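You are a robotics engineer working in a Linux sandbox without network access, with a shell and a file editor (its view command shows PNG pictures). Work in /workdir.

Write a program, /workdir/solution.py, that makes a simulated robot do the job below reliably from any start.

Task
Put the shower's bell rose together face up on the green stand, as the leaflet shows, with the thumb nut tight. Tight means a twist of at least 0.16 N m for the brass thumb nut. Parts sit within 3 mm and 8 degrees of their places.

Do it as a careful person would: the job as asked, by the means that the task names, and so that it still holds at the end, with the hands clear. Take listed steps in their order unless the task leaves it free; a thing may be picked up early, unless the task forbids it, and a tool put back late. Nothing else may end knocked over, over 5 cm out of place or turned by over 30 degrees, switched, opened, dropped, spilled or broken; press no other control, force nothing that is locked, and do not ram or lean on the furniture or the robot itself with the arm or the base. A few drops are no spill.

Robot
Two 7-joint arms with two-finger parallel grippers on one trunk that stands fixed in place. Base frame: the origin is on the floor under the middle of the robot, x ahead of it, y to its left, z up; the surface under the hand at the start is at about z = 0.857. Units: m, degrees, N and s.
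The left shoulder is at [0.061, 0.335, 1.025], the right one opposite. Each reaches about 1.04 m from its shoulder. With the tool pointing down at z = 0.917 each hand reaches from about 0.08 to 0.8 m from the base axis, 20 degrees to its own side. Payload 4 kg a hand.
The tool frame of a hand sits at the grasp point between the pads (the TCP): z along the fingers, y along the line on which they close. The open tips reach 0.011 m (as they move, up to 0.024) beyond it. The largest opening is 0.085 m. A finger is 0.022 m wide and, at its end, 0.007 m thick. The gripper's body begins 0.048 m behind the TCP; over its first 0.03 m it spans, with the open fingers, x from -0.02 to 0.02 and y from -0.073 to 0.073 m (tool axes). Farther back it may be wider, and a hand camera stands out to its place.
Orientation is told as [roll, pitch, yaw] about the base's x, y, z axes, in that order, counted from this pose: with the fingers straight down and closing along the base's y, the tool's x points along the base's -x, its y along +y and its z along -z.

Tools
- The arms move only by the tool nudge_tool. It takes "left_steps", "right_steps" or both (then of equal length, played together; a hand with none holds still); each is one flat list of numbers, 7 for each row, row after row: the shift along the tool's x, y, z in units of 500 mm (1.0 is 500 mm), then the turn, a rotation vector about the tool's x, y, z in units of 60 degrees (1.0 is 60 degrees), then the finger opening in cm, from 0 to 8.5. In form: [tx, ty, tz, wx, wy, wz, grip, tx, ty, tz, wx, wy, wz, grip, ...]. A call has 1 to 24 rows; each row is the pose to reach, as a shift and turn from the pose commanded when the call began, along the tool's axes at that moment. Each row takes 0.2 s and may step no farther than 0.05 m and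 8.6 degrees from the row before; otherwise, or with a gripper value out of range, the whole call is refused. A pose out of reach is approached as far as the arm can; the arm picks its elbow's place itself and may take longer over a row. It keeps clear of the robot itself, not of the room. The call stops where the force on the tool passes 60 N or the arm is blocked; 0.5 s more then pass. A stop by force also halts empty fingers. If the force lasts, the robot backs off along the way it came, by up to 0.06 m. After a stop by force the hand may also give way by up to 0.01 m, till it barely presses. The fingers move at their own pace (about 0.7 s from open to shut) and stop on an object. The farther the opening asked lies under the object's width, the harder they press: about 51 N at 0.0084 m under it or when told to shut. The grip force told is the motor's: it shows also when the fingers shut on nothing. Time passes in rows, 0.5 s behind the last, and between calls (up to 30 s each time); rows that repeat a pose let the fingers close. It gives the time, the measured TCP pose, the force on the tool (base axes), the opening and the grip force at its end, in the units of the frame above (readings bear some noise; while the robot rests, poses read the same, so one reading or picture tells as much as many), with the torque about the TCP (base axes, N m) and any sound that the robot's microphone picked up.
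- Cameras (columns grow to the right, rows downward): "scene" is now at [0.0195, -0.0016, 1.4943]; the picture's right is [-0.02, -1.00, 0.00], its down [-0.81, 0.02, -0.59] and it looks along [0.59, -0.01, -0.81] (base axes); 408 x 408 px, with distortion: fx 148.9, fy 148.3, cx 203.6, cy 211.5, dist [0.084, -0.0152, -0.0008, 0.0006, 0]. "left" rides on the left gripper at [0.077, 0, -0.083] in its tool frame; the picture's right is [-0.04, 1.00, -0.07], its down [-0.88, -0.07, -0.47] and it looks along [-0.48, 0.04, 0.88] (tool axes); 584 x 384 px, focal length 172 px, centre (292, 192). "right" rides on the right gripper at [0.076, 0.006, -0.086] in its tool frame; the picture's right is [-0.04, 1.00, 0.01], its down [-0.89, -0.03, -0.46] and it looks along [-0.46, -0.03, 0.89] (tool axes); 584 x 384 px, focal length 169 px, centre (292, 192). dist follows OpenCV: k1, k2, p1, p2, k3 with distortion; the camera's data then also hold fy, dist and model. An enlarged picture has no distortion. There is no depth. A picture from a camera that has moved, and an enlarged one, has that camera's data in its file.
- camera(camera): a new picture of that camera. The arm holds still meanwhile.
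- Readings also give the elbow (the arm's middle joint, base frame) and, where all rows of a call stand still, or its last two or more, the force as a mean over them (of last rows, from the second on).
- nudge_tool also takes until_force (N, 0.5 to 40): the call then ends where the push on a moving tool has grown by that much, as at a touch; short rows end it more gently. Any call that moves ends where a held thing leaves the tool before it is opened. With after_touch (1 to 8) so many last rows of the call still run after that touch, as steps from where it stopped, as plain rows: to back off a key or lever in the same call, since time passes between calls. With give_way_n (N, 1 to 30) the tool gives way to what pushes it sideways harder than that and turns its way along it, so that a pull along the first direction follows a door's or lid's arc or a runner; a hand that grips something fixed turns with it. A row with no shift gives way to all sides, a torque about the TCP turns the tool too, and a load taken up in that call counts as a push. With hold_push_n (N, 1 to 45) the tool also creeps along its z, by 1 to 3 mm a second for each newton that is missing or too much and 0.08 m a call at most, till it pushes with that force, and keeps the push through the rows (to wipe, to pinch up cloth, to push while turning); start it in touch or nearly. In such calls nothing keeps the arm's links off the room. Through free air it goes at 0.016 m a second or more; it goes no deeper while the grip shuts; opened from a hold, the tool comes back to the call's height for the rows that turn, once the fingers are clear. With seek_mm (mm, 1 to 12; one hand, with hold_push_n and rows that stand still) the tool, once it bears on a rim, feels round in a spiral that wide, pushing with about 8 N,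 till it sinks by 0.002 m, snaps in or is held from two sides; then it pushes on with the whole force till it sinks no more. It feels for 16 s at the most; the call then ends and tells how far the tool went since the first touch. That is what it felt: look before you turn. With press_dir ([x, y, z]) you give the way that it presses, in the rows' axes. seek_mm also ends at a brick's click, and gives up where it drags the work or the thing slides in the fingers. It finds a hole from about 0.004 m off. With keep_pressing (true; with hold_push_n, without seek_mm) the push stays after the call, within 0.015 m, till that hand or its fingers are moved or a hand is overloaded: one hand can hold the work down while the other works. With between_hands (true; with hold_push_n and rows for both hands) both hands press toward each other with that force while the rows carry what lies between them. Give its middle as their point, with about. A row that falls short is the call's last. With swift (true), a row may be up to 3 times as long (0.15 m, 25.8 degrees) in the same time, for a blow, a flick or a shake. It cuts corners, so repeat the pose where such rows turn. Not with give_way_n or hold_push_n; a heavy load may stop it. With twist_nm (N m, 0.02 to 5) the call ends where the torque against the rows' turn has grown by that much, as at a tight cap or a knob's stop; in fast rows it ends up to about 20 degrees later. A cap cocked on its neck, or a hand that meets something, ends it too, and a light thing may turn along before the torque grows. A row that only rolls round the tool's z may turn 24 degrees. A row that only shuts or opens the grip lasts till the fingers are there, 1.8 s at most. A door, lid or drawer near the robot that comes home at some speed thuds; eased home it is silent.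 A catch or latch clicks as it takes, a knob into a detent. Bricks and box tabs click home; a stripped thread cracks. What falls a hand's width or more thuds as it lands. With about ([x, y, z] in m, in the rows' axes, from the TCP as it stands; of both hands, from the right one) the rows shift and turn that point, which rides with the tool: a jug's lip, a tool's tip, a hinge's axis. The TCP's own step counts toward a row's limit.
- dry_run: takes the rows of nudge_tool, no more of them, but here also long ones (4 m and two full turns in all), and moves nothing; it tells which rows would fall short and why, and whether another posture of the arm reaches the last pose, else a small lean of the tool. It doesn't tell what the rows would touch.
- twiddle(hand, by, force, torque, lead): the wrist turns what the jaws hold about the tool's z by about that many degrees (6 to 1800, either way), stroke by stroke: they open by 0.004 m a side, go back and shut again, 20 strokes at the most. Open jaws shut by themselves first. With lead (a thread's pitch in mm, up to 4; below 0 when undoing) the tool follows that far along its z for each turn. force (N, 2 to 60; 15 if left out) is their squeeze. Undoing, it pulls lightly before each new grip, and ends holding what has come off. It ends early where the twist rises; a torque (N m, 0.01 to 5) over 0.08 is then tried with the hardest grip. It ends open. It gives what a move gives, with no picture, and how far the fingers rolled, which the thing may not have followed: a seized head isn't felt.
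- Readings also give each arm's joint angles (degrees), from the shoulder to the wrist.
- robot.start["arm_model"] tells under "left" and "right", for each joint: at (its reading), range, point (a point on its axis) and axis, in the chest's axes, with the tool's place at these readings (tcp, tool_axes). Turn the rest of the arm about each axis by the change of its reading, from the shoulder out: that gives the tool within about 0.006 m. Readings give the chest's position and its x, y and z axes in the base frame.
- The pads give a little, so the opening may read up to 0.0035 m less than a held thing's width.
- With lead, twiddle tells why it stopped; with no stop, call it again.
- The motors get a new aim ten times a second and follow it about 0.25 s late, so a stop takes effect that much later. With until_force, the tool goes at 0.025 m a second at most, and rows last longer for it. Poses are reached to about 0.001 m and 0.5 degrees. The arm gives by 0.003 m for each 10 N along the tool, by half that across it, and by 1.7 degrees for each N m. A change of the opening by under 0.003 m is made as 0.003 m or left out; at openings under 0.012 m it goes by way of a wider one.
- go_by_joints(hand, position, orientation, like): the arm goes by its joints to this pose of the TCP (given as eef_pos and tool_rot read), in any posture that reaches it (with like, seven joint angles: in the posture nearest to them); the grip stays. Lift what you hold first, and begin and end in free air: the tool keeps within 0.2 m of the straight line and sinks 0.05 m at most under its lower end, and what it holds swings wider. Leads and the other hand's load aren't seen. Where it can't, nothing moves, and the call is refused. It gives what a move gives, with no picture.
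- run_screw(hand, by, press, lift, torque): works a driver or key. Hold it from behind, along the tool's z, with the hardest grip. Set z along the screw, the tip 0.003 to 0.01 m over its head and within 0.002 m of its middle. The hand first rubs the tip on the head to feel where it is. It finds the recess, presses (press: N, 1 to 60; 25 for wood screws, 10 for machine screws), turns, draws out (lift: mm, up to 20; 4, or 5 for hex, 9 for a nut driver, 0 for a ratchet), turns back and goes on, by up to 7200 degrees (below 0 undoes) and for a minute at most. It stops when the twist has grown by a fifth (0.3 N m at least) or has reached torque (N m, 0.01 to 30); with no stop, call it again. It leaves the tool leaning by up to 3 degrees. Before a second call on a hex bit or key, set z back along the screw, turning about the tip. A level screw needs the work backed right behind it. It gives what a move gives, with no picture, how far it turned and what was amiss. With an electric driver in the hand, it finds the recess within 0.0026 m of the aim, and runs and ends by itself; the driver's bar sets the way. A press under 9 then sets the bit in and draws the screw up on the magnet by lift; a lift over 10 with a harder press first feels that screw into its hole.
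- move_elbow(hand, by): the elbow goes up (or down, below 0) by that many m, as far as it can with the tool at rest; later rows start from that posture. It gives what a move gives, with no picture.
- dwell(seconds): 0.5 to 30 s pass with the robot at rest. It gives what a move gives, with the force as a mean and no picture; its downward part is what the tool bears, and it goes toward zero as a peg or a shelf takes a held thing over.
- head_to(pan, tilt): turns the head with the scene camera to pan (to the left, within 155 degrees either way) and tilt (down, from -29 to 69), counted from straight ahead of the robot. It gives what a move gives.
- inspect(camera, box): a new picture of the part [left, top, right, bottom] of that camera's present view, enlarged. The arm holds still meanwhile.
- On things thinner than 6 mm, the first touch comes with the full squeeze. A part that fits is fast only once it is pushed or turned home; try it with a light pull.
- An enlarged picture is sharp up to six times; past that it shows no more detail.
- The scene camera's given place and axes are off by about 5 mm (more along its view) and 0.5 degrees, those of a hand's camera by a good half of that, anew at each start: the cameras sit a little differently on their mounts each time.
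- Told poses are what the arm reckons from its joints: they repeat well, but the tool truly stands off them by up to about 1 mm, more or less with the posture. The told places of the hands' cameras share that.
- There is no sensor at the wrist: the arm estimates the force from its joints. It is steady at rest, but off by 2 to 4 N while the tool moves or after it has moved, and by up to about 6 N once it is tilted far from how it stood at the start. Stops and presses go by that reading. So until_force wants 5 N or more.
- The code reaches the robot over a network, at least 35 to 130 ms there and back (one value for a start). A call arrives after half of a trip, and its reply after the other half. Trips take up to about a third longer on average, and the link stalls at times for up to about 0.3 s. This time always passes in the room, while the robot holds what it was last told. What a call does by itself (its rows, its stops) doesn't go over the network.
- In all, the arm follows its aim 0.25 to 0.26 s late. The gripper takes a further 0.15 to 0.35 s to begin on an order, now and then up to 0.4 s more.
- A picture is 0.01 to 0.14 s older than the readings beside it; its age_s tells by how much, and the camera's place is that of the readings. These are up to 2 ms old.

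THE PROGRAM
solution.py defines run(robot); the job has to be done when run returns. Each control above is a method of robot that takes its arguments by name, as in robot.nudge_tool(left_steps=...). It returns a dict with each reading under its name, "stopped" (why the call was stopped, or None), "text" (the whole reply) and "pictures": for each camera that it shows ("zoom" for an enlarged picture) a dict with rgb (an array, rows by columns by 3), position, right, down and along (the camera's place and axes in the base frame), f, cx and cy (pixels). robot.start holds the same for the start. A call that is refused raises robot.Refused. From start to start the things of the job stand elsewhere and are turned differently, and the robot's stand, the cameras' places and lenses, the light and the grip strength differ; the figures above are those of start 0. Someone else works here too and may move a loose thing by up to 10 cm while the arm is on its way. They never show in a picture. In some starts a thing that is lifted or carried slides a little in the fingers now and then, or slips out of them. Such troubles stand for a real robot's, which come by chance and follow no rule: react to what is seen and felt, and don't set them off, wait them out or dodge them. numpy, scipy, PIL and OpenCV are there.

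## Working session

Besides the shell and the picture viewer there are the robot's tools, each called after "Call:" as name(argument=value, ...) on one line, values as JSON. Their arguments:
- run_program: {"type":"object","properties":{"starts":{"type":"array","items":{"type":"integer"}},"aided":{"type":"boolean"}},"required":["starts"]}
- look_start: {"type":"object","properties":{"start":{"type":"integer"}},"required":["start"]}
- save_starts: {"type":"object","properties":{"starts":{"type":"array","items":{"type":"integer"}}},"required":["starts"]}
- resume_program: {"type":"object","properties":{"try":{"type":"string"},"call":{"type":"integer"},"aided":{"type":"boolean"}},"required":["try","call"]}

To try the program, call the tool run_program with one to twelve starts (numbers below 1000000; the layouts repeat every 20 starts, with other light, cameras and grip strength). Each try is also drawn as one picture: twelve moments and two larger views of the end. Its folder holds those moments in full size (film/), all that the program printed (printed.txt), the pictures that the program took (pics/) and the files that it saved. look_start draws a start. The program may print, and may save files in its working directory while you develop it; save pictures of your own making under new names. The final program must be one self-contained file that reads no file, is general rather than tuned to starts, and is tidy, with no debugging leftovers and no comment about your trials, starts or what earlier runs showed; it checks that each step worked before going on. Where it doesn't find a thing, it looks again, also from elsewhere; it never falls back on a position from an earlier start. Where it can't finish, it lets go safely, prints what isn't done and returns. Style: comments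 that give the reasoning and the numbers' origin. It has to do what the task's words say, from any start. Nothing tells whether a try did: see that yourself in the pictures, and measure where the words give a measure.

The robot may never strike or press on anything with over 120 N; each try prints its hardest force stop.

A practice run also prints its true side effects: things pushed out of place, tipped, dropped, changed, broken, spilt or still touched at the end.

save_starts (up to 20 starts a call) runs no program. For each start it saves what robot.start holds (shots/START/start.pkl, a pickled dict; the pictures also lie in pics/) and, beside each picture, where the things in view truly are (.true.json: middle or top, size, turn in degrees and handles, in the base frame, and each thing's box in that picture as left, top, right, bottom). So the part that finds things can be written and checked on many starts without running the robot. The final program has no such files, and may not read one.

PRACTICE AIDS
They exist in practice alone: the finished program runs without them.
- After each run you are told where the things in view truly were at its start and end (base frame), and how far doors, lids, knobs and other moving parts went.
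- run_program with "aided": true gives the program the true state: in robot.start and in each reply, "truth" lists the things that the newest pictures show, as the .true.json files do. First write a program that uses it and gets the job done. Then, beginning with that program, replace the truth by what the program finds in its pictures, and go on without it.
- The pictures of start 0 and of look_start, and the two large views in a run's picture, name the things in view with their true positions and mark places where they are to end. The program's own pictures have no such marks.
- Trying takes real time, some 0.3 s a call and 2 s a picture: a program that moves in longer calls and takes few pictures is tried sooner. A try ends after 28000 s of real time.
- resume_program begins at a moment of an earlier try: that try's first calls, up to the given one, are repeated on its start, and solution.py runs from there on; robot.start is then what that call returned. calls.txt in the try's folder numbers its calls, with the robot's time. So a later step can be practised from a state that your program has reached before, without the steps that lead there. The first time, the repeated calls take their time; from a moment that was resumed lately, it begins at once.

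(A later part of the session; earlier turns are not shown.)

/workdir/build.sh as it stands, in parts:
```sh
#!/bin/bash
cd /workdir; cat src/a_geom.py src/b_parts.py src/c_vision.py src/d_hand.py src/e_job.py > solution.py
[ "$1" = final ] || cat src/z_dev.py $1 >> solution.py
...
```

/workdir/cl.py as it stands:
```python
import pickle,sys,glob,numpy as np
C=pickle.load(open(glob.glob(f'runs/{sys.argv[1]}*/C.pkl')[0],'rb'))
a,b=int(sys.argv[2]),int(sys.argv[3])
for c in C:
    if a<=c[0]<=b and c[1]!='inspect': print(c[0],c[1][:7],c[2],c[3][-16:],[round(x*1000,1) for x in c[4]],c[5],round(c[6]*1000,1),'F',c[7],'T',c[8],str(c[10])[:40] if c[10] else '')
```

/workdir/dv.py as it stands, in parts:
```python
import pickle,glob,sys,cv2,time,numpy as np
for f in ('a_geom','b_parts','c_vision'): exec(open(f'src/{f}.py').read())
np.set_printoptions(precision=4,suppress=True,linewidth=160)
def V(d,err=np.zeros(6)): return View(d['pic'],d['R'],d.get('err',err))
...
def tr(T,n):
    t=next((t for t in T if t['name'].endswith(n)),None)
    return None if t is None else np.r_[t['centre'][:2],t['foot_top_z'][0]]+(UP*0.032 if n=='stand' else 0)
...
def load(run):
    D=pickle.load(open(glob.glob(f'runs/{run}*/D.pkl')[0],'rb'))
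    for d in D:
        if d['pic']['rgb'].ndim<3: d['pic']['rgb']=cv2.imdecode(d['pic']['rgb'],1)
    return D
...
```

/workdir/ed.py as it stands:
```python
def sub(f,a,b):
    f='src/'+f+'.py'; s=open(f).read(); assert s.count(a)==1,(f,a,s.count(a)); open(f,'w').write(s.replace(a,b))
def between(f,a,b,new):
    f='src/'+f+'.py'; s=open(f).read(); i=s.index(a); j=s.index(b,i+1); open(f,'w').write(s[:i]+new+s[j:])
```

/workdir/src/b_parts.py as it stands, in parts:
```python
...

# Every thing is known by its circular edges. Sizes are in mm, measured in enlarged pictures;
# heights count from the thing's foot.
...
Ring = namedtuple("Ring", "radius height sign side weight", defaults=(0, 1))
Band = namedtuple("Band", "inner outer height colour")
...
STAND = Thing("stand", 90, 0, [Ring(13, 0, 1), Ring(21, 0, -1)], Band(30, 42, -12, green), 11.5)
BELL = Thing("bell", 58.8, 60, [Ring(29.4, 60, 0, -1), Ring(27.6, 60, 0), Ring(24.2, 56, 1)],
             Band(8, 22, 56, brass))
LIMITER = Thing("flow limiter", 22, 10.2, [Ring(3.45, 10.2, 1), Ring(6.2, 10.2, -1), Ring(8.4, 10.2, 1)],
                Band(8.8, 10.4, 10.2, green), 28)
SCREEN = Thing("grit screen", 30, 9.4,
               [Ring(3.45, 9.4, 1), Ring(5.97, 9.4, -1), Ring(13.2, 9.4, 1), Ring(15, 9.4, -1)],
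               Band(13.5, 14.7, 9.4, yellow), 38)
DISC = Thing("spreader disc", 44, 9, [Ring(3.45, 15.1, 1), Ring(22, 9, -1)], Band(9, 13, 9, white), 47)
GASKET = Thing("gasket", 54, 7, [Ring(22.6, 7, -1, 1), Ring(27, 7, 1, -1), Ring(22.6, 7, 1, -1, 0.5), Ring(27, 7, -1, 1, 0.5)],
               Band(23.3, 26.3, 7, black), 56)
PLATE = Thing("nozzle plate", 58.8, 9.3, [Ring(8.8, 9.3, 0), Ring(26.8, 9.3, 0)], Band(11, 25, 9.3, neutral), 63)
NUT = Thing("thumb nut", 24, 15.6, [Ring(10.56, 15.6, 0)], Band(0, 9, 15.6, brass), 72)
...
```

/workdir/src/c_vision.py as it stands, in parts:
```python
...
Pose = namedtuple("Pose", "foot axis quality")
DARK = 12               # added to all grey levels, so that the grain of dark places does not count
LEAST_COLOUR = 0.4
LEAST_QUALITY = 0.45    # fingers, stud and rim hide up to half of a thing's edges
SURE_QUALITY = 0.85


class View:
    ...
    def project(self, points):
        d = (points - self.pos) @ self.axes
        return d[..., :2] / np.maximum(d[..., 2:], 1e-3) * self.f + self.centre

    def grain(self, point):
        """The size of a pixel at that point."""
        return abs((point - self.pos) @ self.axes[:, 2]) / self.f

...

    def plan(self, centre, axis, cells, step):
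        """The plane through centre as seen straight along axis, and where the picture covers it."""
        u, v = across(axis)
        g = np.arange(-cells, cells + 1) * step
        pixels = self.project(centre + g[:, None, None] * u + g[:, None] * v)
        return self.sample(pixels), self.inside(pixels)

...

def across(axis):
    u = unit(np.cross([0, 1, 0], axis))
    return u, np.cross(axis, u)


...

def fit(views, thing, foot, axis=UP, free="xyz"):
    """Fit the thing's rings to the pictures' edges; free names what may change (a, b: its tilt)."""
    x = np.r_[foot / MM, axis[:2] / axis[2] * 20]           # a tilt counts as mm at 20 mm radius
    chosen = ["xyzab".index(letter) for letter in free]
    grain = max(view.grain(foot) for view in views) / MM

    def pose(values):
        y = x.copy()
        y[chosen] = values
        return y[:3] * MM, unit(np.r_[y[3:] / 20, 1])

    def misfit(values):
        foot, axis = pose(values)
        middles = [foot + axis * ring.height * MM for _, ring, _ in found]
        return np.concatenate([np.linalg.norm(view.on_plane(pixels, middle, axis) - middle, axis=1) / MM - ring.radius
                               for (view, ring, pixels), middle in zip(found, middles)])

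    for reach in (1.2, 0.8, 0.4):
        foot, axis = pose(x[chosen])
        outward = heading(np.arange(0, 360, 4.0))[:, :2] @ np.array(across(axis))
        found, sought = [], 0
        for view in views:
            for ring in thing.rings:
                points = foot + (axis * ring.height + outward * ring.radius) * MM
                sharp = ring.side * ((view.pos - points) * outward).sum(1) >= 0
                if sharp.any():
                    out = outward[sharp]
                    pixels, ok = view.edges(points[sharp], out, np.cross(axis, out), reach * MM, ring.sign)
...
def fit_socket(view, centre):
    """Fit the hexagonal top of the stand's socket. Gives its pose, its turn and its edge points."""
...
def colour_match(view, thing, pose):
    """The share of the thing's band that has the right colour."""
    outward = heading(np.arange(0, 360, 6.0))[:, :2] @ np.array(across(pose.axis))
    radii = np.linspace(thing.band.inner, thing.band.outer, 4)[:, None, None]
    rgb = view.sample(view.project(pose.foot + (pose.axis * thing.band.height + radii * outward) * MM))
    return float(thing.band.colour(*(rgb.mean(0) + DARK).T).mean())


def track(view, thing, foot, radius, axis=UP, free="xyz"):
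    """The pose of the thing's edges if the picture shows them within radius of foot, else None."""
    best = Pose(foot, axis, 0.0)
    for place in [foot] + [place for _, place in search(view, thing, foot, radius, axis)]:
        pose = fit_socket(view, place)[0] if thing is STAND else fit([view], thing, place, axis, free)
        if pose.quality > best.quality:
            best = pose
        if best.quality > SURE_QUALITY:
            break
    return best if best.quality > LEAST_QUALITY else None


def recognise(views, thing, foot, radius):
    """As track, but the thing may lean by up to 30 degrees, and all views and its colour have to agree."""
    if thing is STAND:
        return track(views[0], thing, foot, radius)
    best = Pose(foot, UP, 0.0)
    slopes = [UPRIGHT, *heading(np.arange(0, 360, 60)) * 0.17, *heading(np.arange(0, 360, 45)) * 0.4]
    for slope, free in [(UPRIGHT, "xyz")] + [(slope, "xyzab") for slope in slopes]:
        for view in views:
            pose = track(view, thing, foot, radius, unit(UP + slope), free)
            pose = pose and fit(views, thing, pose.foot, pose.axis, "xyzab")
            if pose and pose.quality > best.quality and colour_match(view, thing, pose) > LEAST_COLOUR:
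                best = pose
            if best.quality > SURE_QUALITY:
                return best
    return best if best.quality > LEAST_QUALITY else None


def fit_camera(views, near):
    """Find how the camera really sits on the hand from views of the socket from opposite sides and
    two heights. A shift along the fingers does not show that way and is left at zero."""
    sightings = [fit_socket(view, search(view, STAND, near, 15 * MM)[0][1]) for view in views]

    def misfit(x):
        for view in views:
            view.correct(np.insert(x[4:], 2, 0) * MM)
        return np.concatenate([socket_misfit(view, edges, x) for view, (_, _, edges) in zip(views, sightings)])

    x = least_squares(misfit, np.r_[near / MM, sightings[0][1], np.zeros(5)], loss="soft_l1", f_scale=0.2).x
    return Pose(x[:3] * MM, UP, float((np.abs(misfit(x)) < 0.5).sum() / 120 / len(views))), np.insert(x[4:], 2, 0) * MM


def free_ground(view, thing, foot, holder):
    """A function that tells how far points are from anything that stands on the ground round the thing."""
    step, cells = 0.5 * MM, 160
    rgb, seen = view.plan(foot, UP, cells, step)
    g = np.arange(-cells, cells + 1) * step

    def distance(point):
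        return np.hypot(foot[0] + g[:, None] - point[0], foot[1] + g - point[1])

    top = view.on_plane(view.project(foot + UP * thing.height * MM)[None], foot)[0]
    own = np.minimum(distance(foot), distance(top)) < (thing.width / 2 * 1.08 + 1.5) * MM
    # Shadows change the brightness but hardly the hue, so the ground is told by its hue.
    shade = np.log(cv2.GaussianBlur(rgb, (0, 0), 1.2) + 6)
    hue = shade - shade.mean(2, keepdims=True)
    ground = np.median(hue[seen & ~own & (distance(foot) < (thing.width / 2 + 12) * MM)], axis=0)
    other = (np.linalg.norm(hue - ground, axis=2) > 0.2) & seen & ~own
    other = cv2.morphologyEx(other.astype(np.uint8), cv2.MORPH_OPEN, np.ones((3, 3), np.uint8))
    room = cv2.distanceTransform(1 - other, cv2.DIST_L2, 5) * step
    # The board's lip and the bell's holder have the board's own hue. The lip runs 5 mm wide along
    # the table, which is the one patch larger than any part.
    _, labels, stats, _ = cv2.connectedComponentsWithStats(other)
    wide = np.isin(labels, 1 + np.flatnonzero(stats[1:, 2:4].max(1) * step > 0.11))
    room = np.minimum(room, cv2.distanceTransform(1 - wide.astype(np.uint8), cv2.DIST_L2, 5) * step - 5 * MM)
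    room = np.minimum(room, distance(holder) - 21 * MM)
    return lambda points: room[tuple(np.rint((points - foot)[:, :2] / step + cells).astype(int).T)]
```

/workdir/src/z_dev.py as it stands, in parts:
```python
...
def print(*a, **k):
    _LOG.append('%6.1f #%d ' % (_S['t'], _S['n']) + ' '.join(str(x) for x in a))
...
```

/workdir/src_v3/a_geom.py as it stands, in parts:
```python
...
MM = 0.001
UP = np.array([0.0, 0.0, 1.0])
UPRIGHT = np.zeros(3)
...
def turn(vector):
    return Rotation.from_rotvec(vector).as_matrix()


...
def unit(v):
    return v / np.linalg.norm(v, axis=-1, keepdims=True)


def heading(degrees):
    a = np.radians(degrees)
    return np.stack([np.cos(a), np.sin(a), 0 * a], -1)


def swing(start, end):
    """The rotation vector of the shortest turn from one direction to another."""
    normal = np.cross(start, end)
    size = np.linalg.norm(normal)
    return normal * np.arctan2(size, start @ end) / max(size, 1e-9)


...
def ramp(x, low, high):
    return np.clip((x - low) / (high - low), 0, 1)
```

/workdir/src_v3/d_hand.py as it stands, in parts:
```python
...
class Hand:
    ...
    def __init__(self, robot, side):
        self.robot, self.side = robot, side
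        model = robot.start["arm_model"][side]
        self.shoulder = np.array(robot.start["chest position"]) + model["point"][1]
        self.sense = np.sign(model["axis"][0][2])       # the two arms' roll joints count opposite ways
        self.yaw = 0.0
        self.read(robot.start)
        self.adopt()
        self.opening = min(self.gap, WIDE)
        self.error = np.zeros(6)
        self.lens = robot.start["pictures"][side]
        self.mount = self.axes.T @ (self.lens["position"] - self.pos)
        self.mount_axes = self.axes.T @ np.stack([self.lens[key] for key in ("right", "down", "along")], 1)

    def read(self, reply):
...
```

View /workdir/runs/034_start75/film.png

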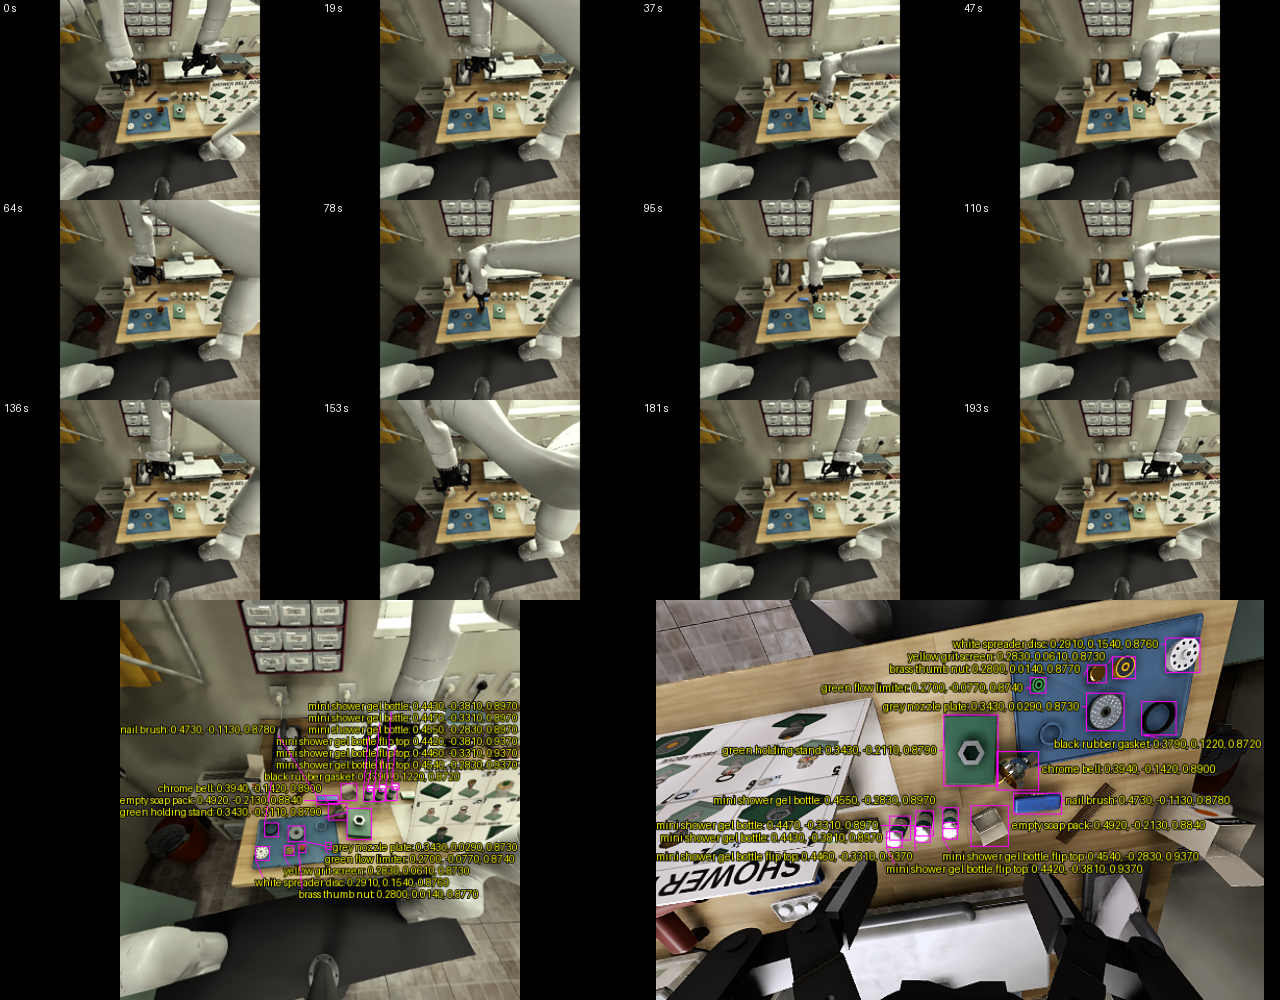

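```bash
cd /workdir && sed -n 1,22p runs/034_start74/log.txt | cut -c1-200; python3 cl.py 034_start74 28 42; python3 - <<'E'
from dv import *
import re
for f in sorted(glob.glob('runs/03[234]*/log.txt')):
    run=f.split('/')[1]; log=open(f).read()
    e=[]
    for m in re.finditer(r'rec v(\d+) (\w+) Pose\(\[([^\]]*)\].*?TRUE \[(-?\d+), (-?\d+)\] z\[(\d+), \d+\] yaw-?\d+ tilt0',log):
        if m.group(2)!='stand': e.append(np.array([float(x) for x in m.group(3).split()])-[int(m.group(k)) for k in (4,5,6)])
    D=pickle.load(open(f'runs/{run}/D.pkl','rb'))
    print(run,np.median(e,0).round(1),(D[-1]['err']*1000).round(1))
E
```

```text
  19.6 #6 >> /calibrate joints [ 44.  16.  12.  61.  -3. 103. 127.]
  19.6 #6 >> /calibrate/find:stand joints [ 44.  16.  12.  61.  -3. 103. 127.]
  20.8 #8       search v0 stand r 450 [(0.66, '[ 401.  -258.1  892. ]'), (0.14, '[447.1 130.4 892. ]')]
  20.8 #9       rec v1 stand Pose([ 400.7 -260.8  888.1] ax[0. 0.] q1.00) TRUE [398, -261] z[863, 895] yaw-167 tilt0 
  23.3 #11       rec v2 stand Pose([ 401.6 -261.4  889. ] ax[0. 0.] q1.00) TRUE [398, -261] z[863, 895] yaw-167 tilt0 
  29.3 #16       rec v4 stand Pose([ 399.8 -264.5  889. ] ax[0. 0.] q1.00) TRUE [398, -261] z[863, 895] yaw-167 tilt0 
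  29.3 #16 << find stand Pose([ 399.8 -264.5  889. ] ax[0. 0.] q1.00) gap 85.3  
  47.5 #31       search v5 stand r 15 [(0.62, '[ 398.6 -264.5  889. ]'), (0.3, '[ 400.9 -267.9  889. ]')]
  47.5 #31       search v6 stand r 15 [(0.69, '[ 400.9 -263.4  889. ]'), (0.24, '[ 404.3 -261.1  889. ]')]
  47.5 #31       search v7 stand r 15 [(0.63, '[ 400.9 -263.4  889. ]'), (0.25, '[ 398.6 -266.7  889. ]')]
  47.5 #31       search v8 stand r 15 [(0.56, '[ 400.9 -263.4  889. ]'), (0.28, '[ 403.1 -266.7  889. ]')]
  47.5 #31       search v9 stand r 15 [(0.69, '[ 396.4 -262.2  889. ]'), (0.21, '[ 393. -260.  889.]')]
  47.5 #31       search v10 stand r 15 [(0.69, '[ 396.4 -262.2  889. ]'), (0.26, '[ 394.1 -265.6  889. ]')]
  47.5 #31       search v11 stand r 15 [(0.74, '[ 396.4 -262.2  889. ]'), (0.22, '[ 399.8 -260.   889. ]')]
  47.5 #31 << fit_camera  [Pose([ 398.6 -262.5  889.4] ax[0. 0.] q1.00),[ 2.2  0.1  0.   3.7 -1.7  4.7]]   
  63.0 #40       rec v12 stand Pose([ 398.9 -262.4  892.8] ax[0. 0.] q1.00) TRUE [398, -261] z[863, 895] yaw-167 tilt0 
  63.0 #40 << calibrate  None gap 84.8  
  63.0 #40 >> /note_places joints [ 30.   8.  29. 108.  -4.  65.  91.]
  65.9 #42       search v13 bell r 240 [(0.84, '[448.5 -45.4 866.7]'), (0.28, '[367.7 144.2 866.7]')]
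  65.9 #42       search v13 flow limiter r 240 [(0.45, '[339.6 -44.3 866.7]'), (0.15, '[ 394.1 -244.2  866.7]')]
  65.9 #42       search v13 grit screen r 240 [(0.53, '[333.8  72.9 866.7]'), (0.17, '[473.8 -53.5 866.7]')]
  65.9 #42       search v13 spreader disc r 240 [(0.79, '[374.7 164.1 866.7]'), (0.5, '[452.2 134.5 866.7]')]
28 nudge_t 45.6 /calibrate [406.8, -270.0, 963.3] [-0.1, -0.3, 140.2] 85.3 F [-0.1, 0.2, 0.0] T [-0.01, -0.05, 0.0] 
30 nudge_t 47.5 /calibrate [367.9, -238.4, 1038.6] [-0.2, -0.3, 140.2] 85.3 F [0.6, 0.2, -1.2] T [-0.13, 0.13, -0.14] 
32 nudge_t 52.0 /calibrate [397.4, -261.9, 942.5] [-0.1, 0.2, -90.2] 27.3 F [0.1, 0.6, 0.1] T [-0.2, 0.0, 0.26] 
33 nudge_t 53.0 /calibrate [398.6, -261.7, 926.8] [-0.1, 0.2, -90.2] 27.3 F [0.7, 1.0, 0.1] T [-0.32, 0.17, 0.25] 
34 nudge_t 54.0 /calibrate [398.6, -261.7, 927.0] [-0.1, 0.3, -90.2] 27.3 F [0.8, 0.6, 0.2] T [-0.28, 0.17, 0.24] 
35 nudge_t 55.0 /calibrate [398.5, -262.6, 927.1] [-0.1, 0.2, -90.3] 27.3 F [0.8, 0.6, 0.2] T [-0.29, 0.22, 0.19] 
36 nudge_t 58.3 /calibrate [398.4, -262.5, 916.5] [-0.1, 0.2, -90.2] 27.3 F [-0.7, 0.1, 0.6] T [-0.29, -0.1, 0.25] stopped in row 14 (right hand): the forc
37 nudge_t 59.8 /calibrate [398.7, -262.5, 916.5] [-0.1, 0.2, -90.2] 27.3 F [-0.6, 0.2, 0.7] T [-0.28, -0.06, 0.24] stopped in row 4 (right hand): the force
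38 nudge_t 61.4 /calibrate [398.1, -263.4, 1001.2] [0.0, 0.3, -90.2] 27.3 F [-0.4, 1.8, -0.3] T [-0.26, -0.16, -0.03] 
39 nudge_t 63.0 /calibrate [398.0, -300.4, 1000.2] [-0.1, 0.3, -89.7] 84.8 F [-0.5, 1.3, 0.4] T [-0.35, 0.05, -0.07] 
41 nudge_t 65.9 /note_places [397.9, -20.7, 1161.2] [0.0, 0.2, -19.9] 84.8 F [0.7, -0.2, -0.7] T [-0.06, 0.16, -0.03] 
032_start41 [-0.4 -0.3  0. ] [ 0.9  1.7 -3.4  1.2 -1.2 -3.7]
032_start53 [0.1 0.6 0. ] [ 1.5 -0.3 -4.  -1.7  1.  -1.1]
032_start54 [-0.1  0.4  0.3] [-1.2 -5.4 -0.5  2.1  1.5  4.4]
032_start55 [-0.5  0.4  0.3] [-3.9  0.4  2.8  1.7 -1.9 -8. ]
032_start56 [ 0.1  0.6 -0.3] [ 3.6 -1.2 -4.4  1.9 -5.6  6.1]
032_start57 [ 0.6 -0.3  0.4] [-0.6  0.4 -0.5  5.1 -2.   6.8]
032_start58 [-0.1 -0.3  1.3] [ 0.1 -1.3 -1.  -6.4  3.5 -6.3]
032_start59 [ 0.  -0.1 -0.8] [-3.8 -0.   6.4 -4.4  0.8  1.9]
033_start60 [0.  0.4 1. ] [ 0.4 -0.6 -5.6  0.3  3.4 -3.1]
033_start61 [0.1 0.7 0.5] [-3.  -0.7  4.6  2.9 -0.3 -1.7]
033_start62 [ 0.  -0.1  0.3] [ 0.3 -0.9  1.8  2.6 -3.3 -7.5]
033_start63 [0.7 0.1 0.1] [ 2.7 -1.1  0.5  4.8  6.5 -3.7]
033_start64 [-0.3 -0.1 -0.1] [ 1.  -2.9 -3.9 -0.5  3.1 -4.8]
033_start65 [0.  0.8 0.4] [-0.6 -3.4 -2.4  3.4  6.5  0.8]
034_start66 [ 0.1 -0.1  0. ] [-3.  -0.6  0.1 -0.5  1.5 -0.1]
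034_start67 [-0.3  0.  -0.4] [-2.2  1.7  0.8 -1.  -1.  -4.1]
034_start68 [-0.2  0.2  0.5] [-0.7 -0.4  2.   1.4 -2.1 -1.1]
034_start69 [ 0.1 -0.1  0.4] [ 0.8 -1.8 -4.8 -3.4  0.8  8. ]
034_start70 [ 0.7 -0.2 -0.1] [ 1.6  0.1  0.6 -6.3  6.   2.5]
034_start71 [-0.3  0.8 -0.1] [ 4.1 -0.5 -1.3  4.3 -5.5  2.1]
034_start72 [0.2 0.3 0.2] [-3.4  3.3  0.4  2.6 -4.4  2.4]
034_start73 [0.3 0.1 0.1] [-0.6 -3.9 -2.6  6.4 -2.1 -2. ]
034_start74 [ 1.1 -1.9 -3.3] [ 2.2  0.1 -3.3  3.7 -1.7  4.7]
034_start75 [0.  0.3 0.3] [-1.7 -0.5 -3.7  2.2  1.3  3. ]
```

```bash
cd /workdir && for s in 67 68 72 73; do echo == $s; grep -E "<< (measure_held|thread_on|insert)" runs/034_start$s/log.txt | grep -E "bell|disc|gasket" | cut -c1-130; done
```

```text
== 67
  85.6 #55 << measure_held bell True gap 58.4 Pose([-0.4 -0.6 67.4] ax[0.2 0.3] q0.89) 
  93.2 #63 << measure_held bell True gap 58.4 Pose([-0.4 -0.3 67.9] ax[0.2 0.3] q0.85) 
 137.0 #100 << measure_held bell False gap 58.0 Pose([-1.3 -0.1 70.4] ax[0.2 0.3] q0.74) 
 137.0 #100 << insert_bell  True gap 58.0  
 254.6 #186 << measure_held spreader disc False gap 43.9 Pose([-0.1  0.4 24.6] ax[-0.1 -0.4] q0.92) 
 261.8 #192 << measure_held spreader disc True gap 43.9 Pose([-0.   0.1 24.7] ax[-0.1 -0.4] q0.84) 
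 265.5 #193 << thread_on spreader disc True gap 43.9  foot 58.4
 299.2 #213 << measure_held gasket False gap 6.4 Pose([-0.2 23.3 26.6] ax[-0.3 -0.2] q0.74) 
 306.6 #219 << measure_held gasket True gap 6.4 Pose([-0.2 23.4 26.6] ax[-0.3 -0.2] q0.76) 
 308.2 #220 << thread_on gasket True gap 6.4  foot 59.1
== 68
  88.0 #56 << measure_held bell True gap 58.0 Pose([-0.5  0.  67.2] ax[0.2 0.2] q0.88) 
  94.3 #63 << measure_held bell True gap 58.0 Pose([-0.3  0.  67.4] ax[0.2 0.2] q0.89) 
 152.9 #113 << measure_held bell True gap 58.0 Pose([-0.2 -0.2 67.2] ax[0.2 0.2] q0.86) 
 152.9 #113 << insert_bell  True gap 58.0  
 265.3 #190 << measure_held spreader disc False gap 43.1 Pose([-0.2 -0.2 24.3] ax[-0.1  0. ] q0.93) 
 276.1 #200 << measure_held spreader disc False gap 42.4 Pose([-0.1  0.1 19.6] ax[-0.1  0. ] q0.89) 
 279.1 #204 << measure_held spreader disc True gap 42.4 Pose([-0.1 -0.1 19.5] ax[-0.1  0. ] q0.89) 
 282.2 #205 << thread_on spreader disc True gap 42.4  foot 63.5
 305.6 #225 << measure_held gasket False gap 6.8 Pose([-0.7 23.4 26.4] ax[-0.3  0.3] q0.79) 
 312.2 #231 << measure_held gasket True gap 6.5 Pose([-0.6 23.2 26.5] ax[-0.3  0.3] q0.74) 
 313.8 #232 << thread_on gasket True gap 6.5  foot 58.9
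== 72
  82.4 #58 << measure_held bell False gap 58.5 Pose([-0.4  0.6 67.2] ax[ 0.1 -0.1] q0.84) 
  88.7 #65 << measure_held bell False gap 58.0 Pose([-0.  -0.1 69.9] ax[3.4 0.4] q0.49) 
  90.8 #68 << measure_held bell False gap 58.0 Pose([-0.6 -0.2 70.6] ax[3.4 0.4] q0.44) 
  92.0 #70 << measure_held bell False gap 58.0 Pose([-2.2  0.  71.6] ax[3.4 0.4] q0.46) 
  93.3 #72 << measure_held bell False gap 58.0 Pose([ 0.2  0.2 71.8] ax[-0.2  0.1] q0.88) 
 126.9 #101 << measure_held bell True gap 58.0 Pose([-0.2  0.1 71.8] ax[-0.2  0.1] q0.86) 
 126.9 #101 << insert_bell  True gap 58.0  
 241.7 #183 << measure_held spreader disc False gap 43.2 Pose([-0.2 -0.1 24.2] ax[-0.1  0.2] q0.93) 
 249.4 #190 << measure_held spreader disc True gap 43.2 Pose([-0.2  0.3 24.4] ax[-0.1  0.2] q0.90) 
 252.9 #191 << thread_on spreader disc True gap 43.2  foot 58.9
 320.7 #245 << measure_held gasket False gap 6.5 Pose([-0.4 23.2 27.4] ax[0.1 0.2] q0.77) 
 329.2 #253 << measure_held gasket False gap 6.7 Pose([ 2.  21.3 25.3] ax[-2.3  6.5] q0.46) 
 331.4 #256 << measure_held gasket False gap 6.7 Pose([-0.3 23.1 29.7] ax[-0.1  5.2] q0.73) 
 332.6 #258 << measure_held gasket True gap 6.7 Pose([-0.2 23.2 29.9] ax[-0.1  5.2] q0.75) 
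 334.4 #259 << thread_on gasket True gap 6.7  foot 58.3
== 73
  85.7 #54 << measure_held bell False gap 59.1 Pose([ 0.   0.1 67.9] ax[-0.   0.2] q0.91) 
  90.8 #60 << measure_held bell True gap 59.1 Pose([ 0.   0.2 67.5] ax[-0.   0.2] q0.93) 
 138.5 #102 << measure_held bell False gap 59.1 Pose([ 0.1 -0.4 67.7] ax[0.  0.2] q0.90) 
 138.5 #102 << insert_bell  True gap 59.1  
 240.0 #179 << measure_held spreader disc False gap 42.9 Pose([-0.3  0.4 23.6] ax[-0.  -0.1] q0.90) 
 247.5 #186 << measure_held spreader disc False gap 42.3 Pose([ 0.1  0.2 19.2] ax[-0.  -0.1] q0.88) 
 249.6 #189 << measure_held spreader disc True gap 42.3 Pose([ 0.1  0.2 19.5] ax[-0.  -0.1] q0.87) 
 252.7 #190 << thread_on spreader disc True gap 42.3  foot 63.6
 278.7 #213 << measure_held gasket False gap 6.3 Pose([ 0.3 23.3 27.8] ax[0.  0.2] q0.81) 
 285.4 #219 << measure_held gasket True gap 6.3 Pose([ 0.3 23.7 27.5] ax[0.  0.2] q0.78) 
 287.2 #220 << thread_on gasket True gap 6.3  foot 57.8
```

```bash
cd /workdir && rm -rf src_v4 && cp -r src src_v4 && python3 - <<'E'
import pickle,glob
s=pickle.load(open(sorted(glob.glob('shots/*/start.pkl'))[0],'rb'))
for h in ('left','right'): print(h, s['arm_model'][h]['range'])
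from ed import *
sub('c_vision','''    def plan(self, centre, axis, cells, step):
        """The plane through centre as seen straight along axis, and where the picture covers it."""
        u, v = across(axis)
        g = np.arange(-cells, cells + 1) * step
        pixels = self.project(centre + g[:, None, None] * u + g[:, None] * v)
''','''    def plan(self, centre, cells, step):
        """The level plane through centre as seen from straight above, and where the picture covers it."""
        pixels = self.project(centre + grid(cells, step))
''')
between('c_vision','def across(axis):','def fit(views','''def grid(cells, step):
    """A level square of points round the origin; x grows with the rows."""
    g = np.arange(-cells, cells + 1) * step
    return g[:, None, None] * [1, 0, 0] + g[:, None] * [0, 1, 0]


def across(axis):
    """Two unit vectors square to the axis and to each other."""
    return turn(swing(UP, axis)).T[:2]


def peaks(score, points, spacing, count):
    """The highest scores that lie at least spacing apart, as (score, point)."""
    found = []
    for _ in range(count):
        at = np.unravel_index(score.argmax(), score.shape)
        found.append((float(score[at]), points[at]))
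        score = np.where(np.linalg.norm(points - points[at], axis=2) < spacing, -1, score)
    return found


def search(view, thing, foot, radius, axis=UP):
    """The likeliest places of the thing's foot, level with foot and within radius, as (score 0..1, place).

    The score is the share of its rings along which an edge runs the right way, whatever the
    contrast, times how well its band has the right colour.
    """
    top = foot + axis * thing.band.height * MM
    step = max(view.grain(top), thing.width * MM / 80, radius / 450)
    reach = int(radius / step) + 1
    pad = int(1.3 * max(thing.width / 2, thing.band.outer) * MM / step) + 4
    # Each cell of the plan shows some point of the thing's face, which may be tilted.
    ray, cells = top - view.pos, grid(pad, step)
    on_face = cells - ray * (cells @ axis / (ray @ axis))[..., None]
    r = np.linalg.norm(on_face, axis=2)
    rx, ry = np.gradient(r)
    angle, per_cell = np.arctan2(ry, rx), np.hypot(rx, ry) + 1e-9
    facing = -on_face @ ray - r * r

    def total(image, kernel):
        return cv2.filter2D(image.astype(np.float32), -1, kernel.astype(np.float32))[pad:-pad, pad:-pad]

    def plan(height):
        rgb, seen = view.plan(foot + axis * height * MM, reach + pad, step)
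        return rgb + DARK, seen

    score, sought = 0, 0
    for ring in thing.rings:
        circle = np.exp(-0.5 * ((r - ring.radius * MM) / per_cell) ** 2)
        arc = circle * (ring.side * facing >= 0) / circle.sum() * ring.weight
        sought += arc.sum()
        rgb, seen = plan(ring.height)
        du, dv = np.gradient(cv2.GaussianBlur(np.log(rgb), (0, 0), 0.8), axis=(0, 1))
        if ring.sign:
            du, dv = du.mean(2), dv.mean(2)
            size = (np.hypot(du, dv) + 0.03) * ring.sign
            first, second, turns = du / size, dv / size, 1
        else:                           # doubled angles make an edge and its opposite alike
            size = (du * du + dv * dv).mean(2) + 0.03 ** 2
            first, second, turns = (du * du - dv * dv).mean(2) / size, 2 * (du * dv).mean(2) / size, 2
        score += total(first * seen, arc * np.cos(turns * angle)) + total(second * seen, arc * np.sin(turns * angle))
    rgb, seen = plan(thing.band.height)
    band = (r > thing.band.inner * MM - step / 2) & (r < thing.band.outer * MM + step / 2)
    score *= (0.3 + 0.7 * total(thing.band.colour(*rgb.transpose(2, 0, 1)) * seen, band / band.sum())) / sought
    shifts = grid(reach, step)
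    score[np.linalg.norm(shifts, axis=2) > radius] = -1
    return peaks(score, foot + shifts, min(thing.width * MM / 2, radius / 4), 3)


def changes(before, after, middle, size):
    """The places, level with middle, where something of that size differs most between two like views."""
    step, cells = 1.5 * MM, 240
    (old, seen), (new, seen_again) = before.plan(middle, cells, step), after.plan(middle, cells, step)
    ratio = np.log((new + DARK) / (old + DARK))
    detail = cv2.GaussianBlur(ratio, (0, 0), 1.5) - cv2.GaussianBlur(ratio, (0, 0), 8)      # less grain and shadows
    score = cv2.GaussianBlur(ramp(np.linalg.norm(detail, axis=2), 0.1, 0.3) * (seen & seen_again), (0, 0), size / step / 3)
    return [place for value, place in peaks(score, middle + grid(cells, step), size + 15 * MM, 10) if value > 0.15]


''')
sub('c_vision','''    x = np.r_[foot / MM, axis[:2] / axis[2] * 20]           # a tilt counts as mm at 20 mm radius
''','''    x, first_axis, sideways = np.r_[foot / MM, 0, 0], axis, across(axis) / 20       # a tilt counts as mm at 20 mm radius
''')
sub('c_vision','unit(np.r_[y[3:] / 20, 1])','unit(first_axis + y[3:] @ sideways)')
sub('c_vision','@ np.array(across(axis))','@ across(axis)')
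sub('c_vision','@ np.array(across(pose.axis))','@ across(pose.axis)')
between('c_vision','def track(view','def fit_camera','''def track(view, thing, foot, radius, axis=UP, free="xyz"):
    """The pose of the thing's edges if the picture shows them within radius of foot, else None."""
    best = Pose(foot, axis, 0.0)
    for lift in (0, -4, 4) if "z" in free else (0,):        # a fit finds the height from about 2 mm off
        start = foot + UP * lift * MM
        for place in [start] + [place for score, place in search(view, thing, start, radius, axis) if score > 0.2]:
            pose = fit_socket(view, place)[0] if thing is STAND else fit([view], thing, place, axis, free)
            if pose.quality > SURE_QUALITY:
                return pose
            if pose.quality > best.quality:
                best = pose
    return best if best.quality > LEAST_QUALITY else None


def best_pose(views, thing, starts, radius, face=1):
    """The pose that agrees best with the thing's colour and with all views that show its face (-1: the
    underside), tried from each start (foot, axis). None if none is good."""
    best = None
    for foot, axis in starts:
        facing = [view for view in views if face * unit(view.pos - foot - axis * thing.band.height * MM) @ axis > 0.3]
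        for view in facing:
            pose = track(view, thing, foot, radius, axis, "xyzab")
            pose = pose and fit(facing, thing, pose.foot, pose.axis, "xyzab")
            if quality(pose) > max(LEAST_QUALITY, quality(best)) and colour_match(view, thing, pose) > LEAST_COLOUR:
                best = pose
        if quality(best) > GOOD_QUALITY:
            break
    return best


def recognise(views, thing, ground, radius):
    """The pose of a thing that lies near that point on either face, leaning by up to 30 degrees, or None."""
    if thing is STAND:
        return track(views[0], thing, ground, radius)
    axes = unit(UP + np.r_[[UPRIGHT], heading(np.arange(0, 360, 60)) * 0.17, heading(np.arange(0, 360, 45)) * 0.4])
    pose = best_pose(views, thing, [(ground, axis) for axis in axes], radius)
    if quality(pose) < GOOD_QUALITY and thing.name in UNDERSIDES:
        starts = [(ground + axis * thing.height * MM, -axis) for axis in axes]
        overturned = best_pose(views, UNDERSIDES[thing.name], starts, radius, -1)
        if quality(overturned) > max(GOOD_QUALITY, quality(pose) + 0.15):      # its few edges are on the top too
            return overturned
    return pose


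def recognise_on_side(views, thing, ground, radius):
    """The pose of a thing that lies on its side near that point, or None."""
    # The bell rests on its rim and its narrow foot, and so looks up by 12 degrees on level ground.
    slopes = np.tan(np.radians((12, -3, 27) if thing is BELL else (0,)))
    axes = [unit(heading(angle) + UP * slope) for slope in slopes for angle in range(0, 360, 12)]
    tops = [ground + (axis * [1, 1, 0] * thing.height / 3 + UP * thing.width / 2) * MM for axis in axes]
    return best_pose(views, thing, [(top - axis * thing.height * MM, axis) for top, axis in zip(tops, axes)], radius)


''')
sub('c_vision','''SURE_QUALITY = 0.85
''','''GOOD_QUALITY = 0.75
SURE_QUALITY = 0.85


def quality(pose):
    return pose.quality if pose else 0.0
''')
sub('c_vision','''    rgb, seen = view.plan(foot, UP, cells, step)
    g = np.arange(-cells, cells + 1) * step

    def distance(point):
        return np.hypot(foot[0] + g[:, None] - point[0], foot[1] + g - point[1])
''','''    rgb, seen = view.plan(foot, cells, step)

    def distance(point):
        return np.linalg.norm((foot + grid(cells, step) - point)[..., :2], axis=2)
''')
sub('b_parts','''# Every thing is known''','''def chrome(r, g, b):
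    return np.ones_like(r)          # it mirrors any colour


# Every thing is known''')
open('src/b_parts.py','a').write('''
# A part that has fallen may show its plain underside, with the outline and the countersunk hole.
UNDERSIDES = {thing.name: thing._replace(rings=[Ring(thing.width / 2, 0, 0), Ring(3.45, 1, 1)],
                                         band=Band(5.5, thing.width / 2 - 2, 0, colour))
              for thing, colour in ((LIMITER, green), (SCREEN, yellow), (DISC, white), (PLATE, chrome), (NUT, brass))}
''')
E
cat > t1.py <<'E'
from dv import *
def sh(p): return None if p is None else ((p.foot/MM).round(1),p.axis.round(2),round(p.quality,2))
for run,ii,T,foot in (('033_start65',[55,56],GASKET,[342,-99,872]),('033_start61',[46,48],SCREEN,[382,-32,872]),('033_start62',[47,49],DISC,[499,-114,872]),('033_start62',[47],DISC,[499,-114,872]),('032_start58',[59,61],PLATE,[463.8,-74.3,869.2]),('033_start65',[40],DISC,[342,-275,875]),('033_start63',[54],GASKET,[456,-82,857]),('033_start60',[24],LIMITER,[437,-97,864])):
    D=load(run); t=time.time(); p=recognise([V(D[i]) for i in ii],T,np.array(foot)*MM,15*MM); print(run,T.name,sh(p),round(time.time()-t,1))
D=load('034_start72')
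for i,d in enumerate(D):
    if 'put:bell/measure' in d['tag'] or 'put:gasket/measure' in d['tag']:
        T=BELL if 'bell' in d['tag'] else GASKET; print(i,sh(track(V(d),T,d['point']-UP*T.height*MM,10*MM,UP,'xyzab')),tr(d['truth'],T.name))
E
python3 t1.py
```

```text
left [[-175.0, 175.0], [-126.0, 126.0], [-175.0, 175.0], [2.0, 145.0], [-175.0, 175.0], [-117.0, 117.0], [-175.0, 175.0]]
right [[-175.0, 175.0], [-126.0, 126.0], [-175.0, 175.0], [2.0, 145.0], [-175.0, 175.0], [-117.0, 117.0], [-175.0, 175.0]]
033_start65 gasket (array([340.7, -99.3, 882.8]), array([0.19, 0.23, 0.95]), 0.63) 19.6
033_start61 grit screen None 16.6
033_start62 spreader disc (array([ 499.7, -113.9,  886.3]), array([-0.  , -0.01, -1.  ]), 1.0) 10.6
033_start62 spreader disc (array([ 499.6, -115. ,  876.1]), array([0.  , 0.14, 0.99]), 0.83) 0.2
032_start58 nozzle plate (array([463.5, -72.1, 869.5]), array([ 0.  , -0.22,  0.98]), 0.82) 0.8
033_start65 spreader disc (array([ 341.6, -277. ,  884.1]), array([0.05, 0.38, 0.92]), 0.96) 0.8
033_start63 gasket (array([456.1, -82.1, 859.6]), array([ 0.01, -0.34,  0.94]), 0.91) 0.3
033_start60 flow limiter None 5.9
19 (array([ 441.5, -252.6,  901.4]), array([ 0., -0.,  1.]), 0.87) [ 0.441 -0.254  0.901]
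20 (array([ 442.5, -253.3,  903.2]), array([-0.  , -0.06,  1.  ]), 0.85) [ 0.442 -0.257  0.901]
21 (array([ 442.9, -252.4,  903.9]), array([-0.01, -0.06,  1.  ]), 0.88) [ 0.442 -0.256  0.901]
22 (array([ 442.9, -251.3,  905.6]), array([-0.  , -0.06,  1.  ]), 0.88) [ 0.443 -0.255  0.903]
71 (array([ 442.8, -253.4,  951.8]), array([ 0.09, -0.01,  1.  ]), 0.72) [ 0.443 -0.253  0.949]
72 (array([ 445.5, -255.5,  949.7]), array([-0.02,  0.04,  1.  ]), 0.74) [ 0.445 -0.255  0.949]
73 (array([ 442.4, -253.1,  953.2]), array([-0.,  0.,  1.]), 0.76) [ 0.442 -0.253  0.953]
```

```bash
cd /workdir; ls; wc -l src/*.py src_v4/*.py; cat build.sh; cat ed.py
```

```text
__pycache__
a1.py
a2.py
bench.py
build.sh
cal0.npy
cl.py
colstat.py
devlib.py
dv.py
e1.py
e10.py
e11.py
e12.py
e13.py
e2.py
e3.py
e4.py
e5.py
e6.py
e7.py
e8.py
e9.py
ed.py
kin.py
lg.sh
mk.sh
mkres.py
mont.py
pics
qstat.py
regress.py
runs
shots
slides.py
solution.py
src
src_v1
src_v2
src_v3
src_v4
start0
t1.py
t2.py
t3.py
vis0.py
x1.py
x2.py
    68 src/a_geom.py
    61 src/b_parts.py
   319 src/c_vision.py
   148 src/d_hand.py
   490 src/e_job.py
    20 src/h1.py
    17 src/h2.py
    29 src/h3.py
    85 src/old_geom.py
    18 src/x_drop.py
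    59 src/x_fit.py
    54 src/x_hand.py
    37 src/x_res.py
     9 src/x_torque.py
    78 src/z_dev.py
    68 src_v4/a_geom.py
    52 src_v4/b_parts.py
   269 src_v4/c_vision.py
   148 src_v4/d_hand.py
   490 src_v4/e_job.py
    20 src_v4/h1.py
    17 src_v4/h2.py
    29 src_v4/h3.py
    85 src_v4/old_geom.py
    18 src_v4/x_drop.py
    59 src_v4/x_fit.py
    54 src_v4/x_hand.py
    37 src_v4/x_res.py
     9 src_v4/x_torque.py
    78 src_v4/z_dev.py
  2925 total
#!/bin/bash
cd /workdir; cat src/a_geom.py src/b_parts.py src/c_vision.py src/d_hand.py src/e_job.py > solution.py
[ "$1" = final ] || cat src/z_dev.py $1 >> solution.py
python3 -m py_compile solution.py
def sub(f,a,b):
    f='src/'+f+'.py'; s=open(f).read(); assert s.count(a)==1,(f,a,s.count(a)); open(f,'w').write(s.replace(a,b))
def between(f,a,b,new):
    f='src/'+f+'.py'; s=open(f).read(); i=s.index(a); j=s.index(b,i+1); open(f,'w').write(s[:i]+new+s[j:])
```

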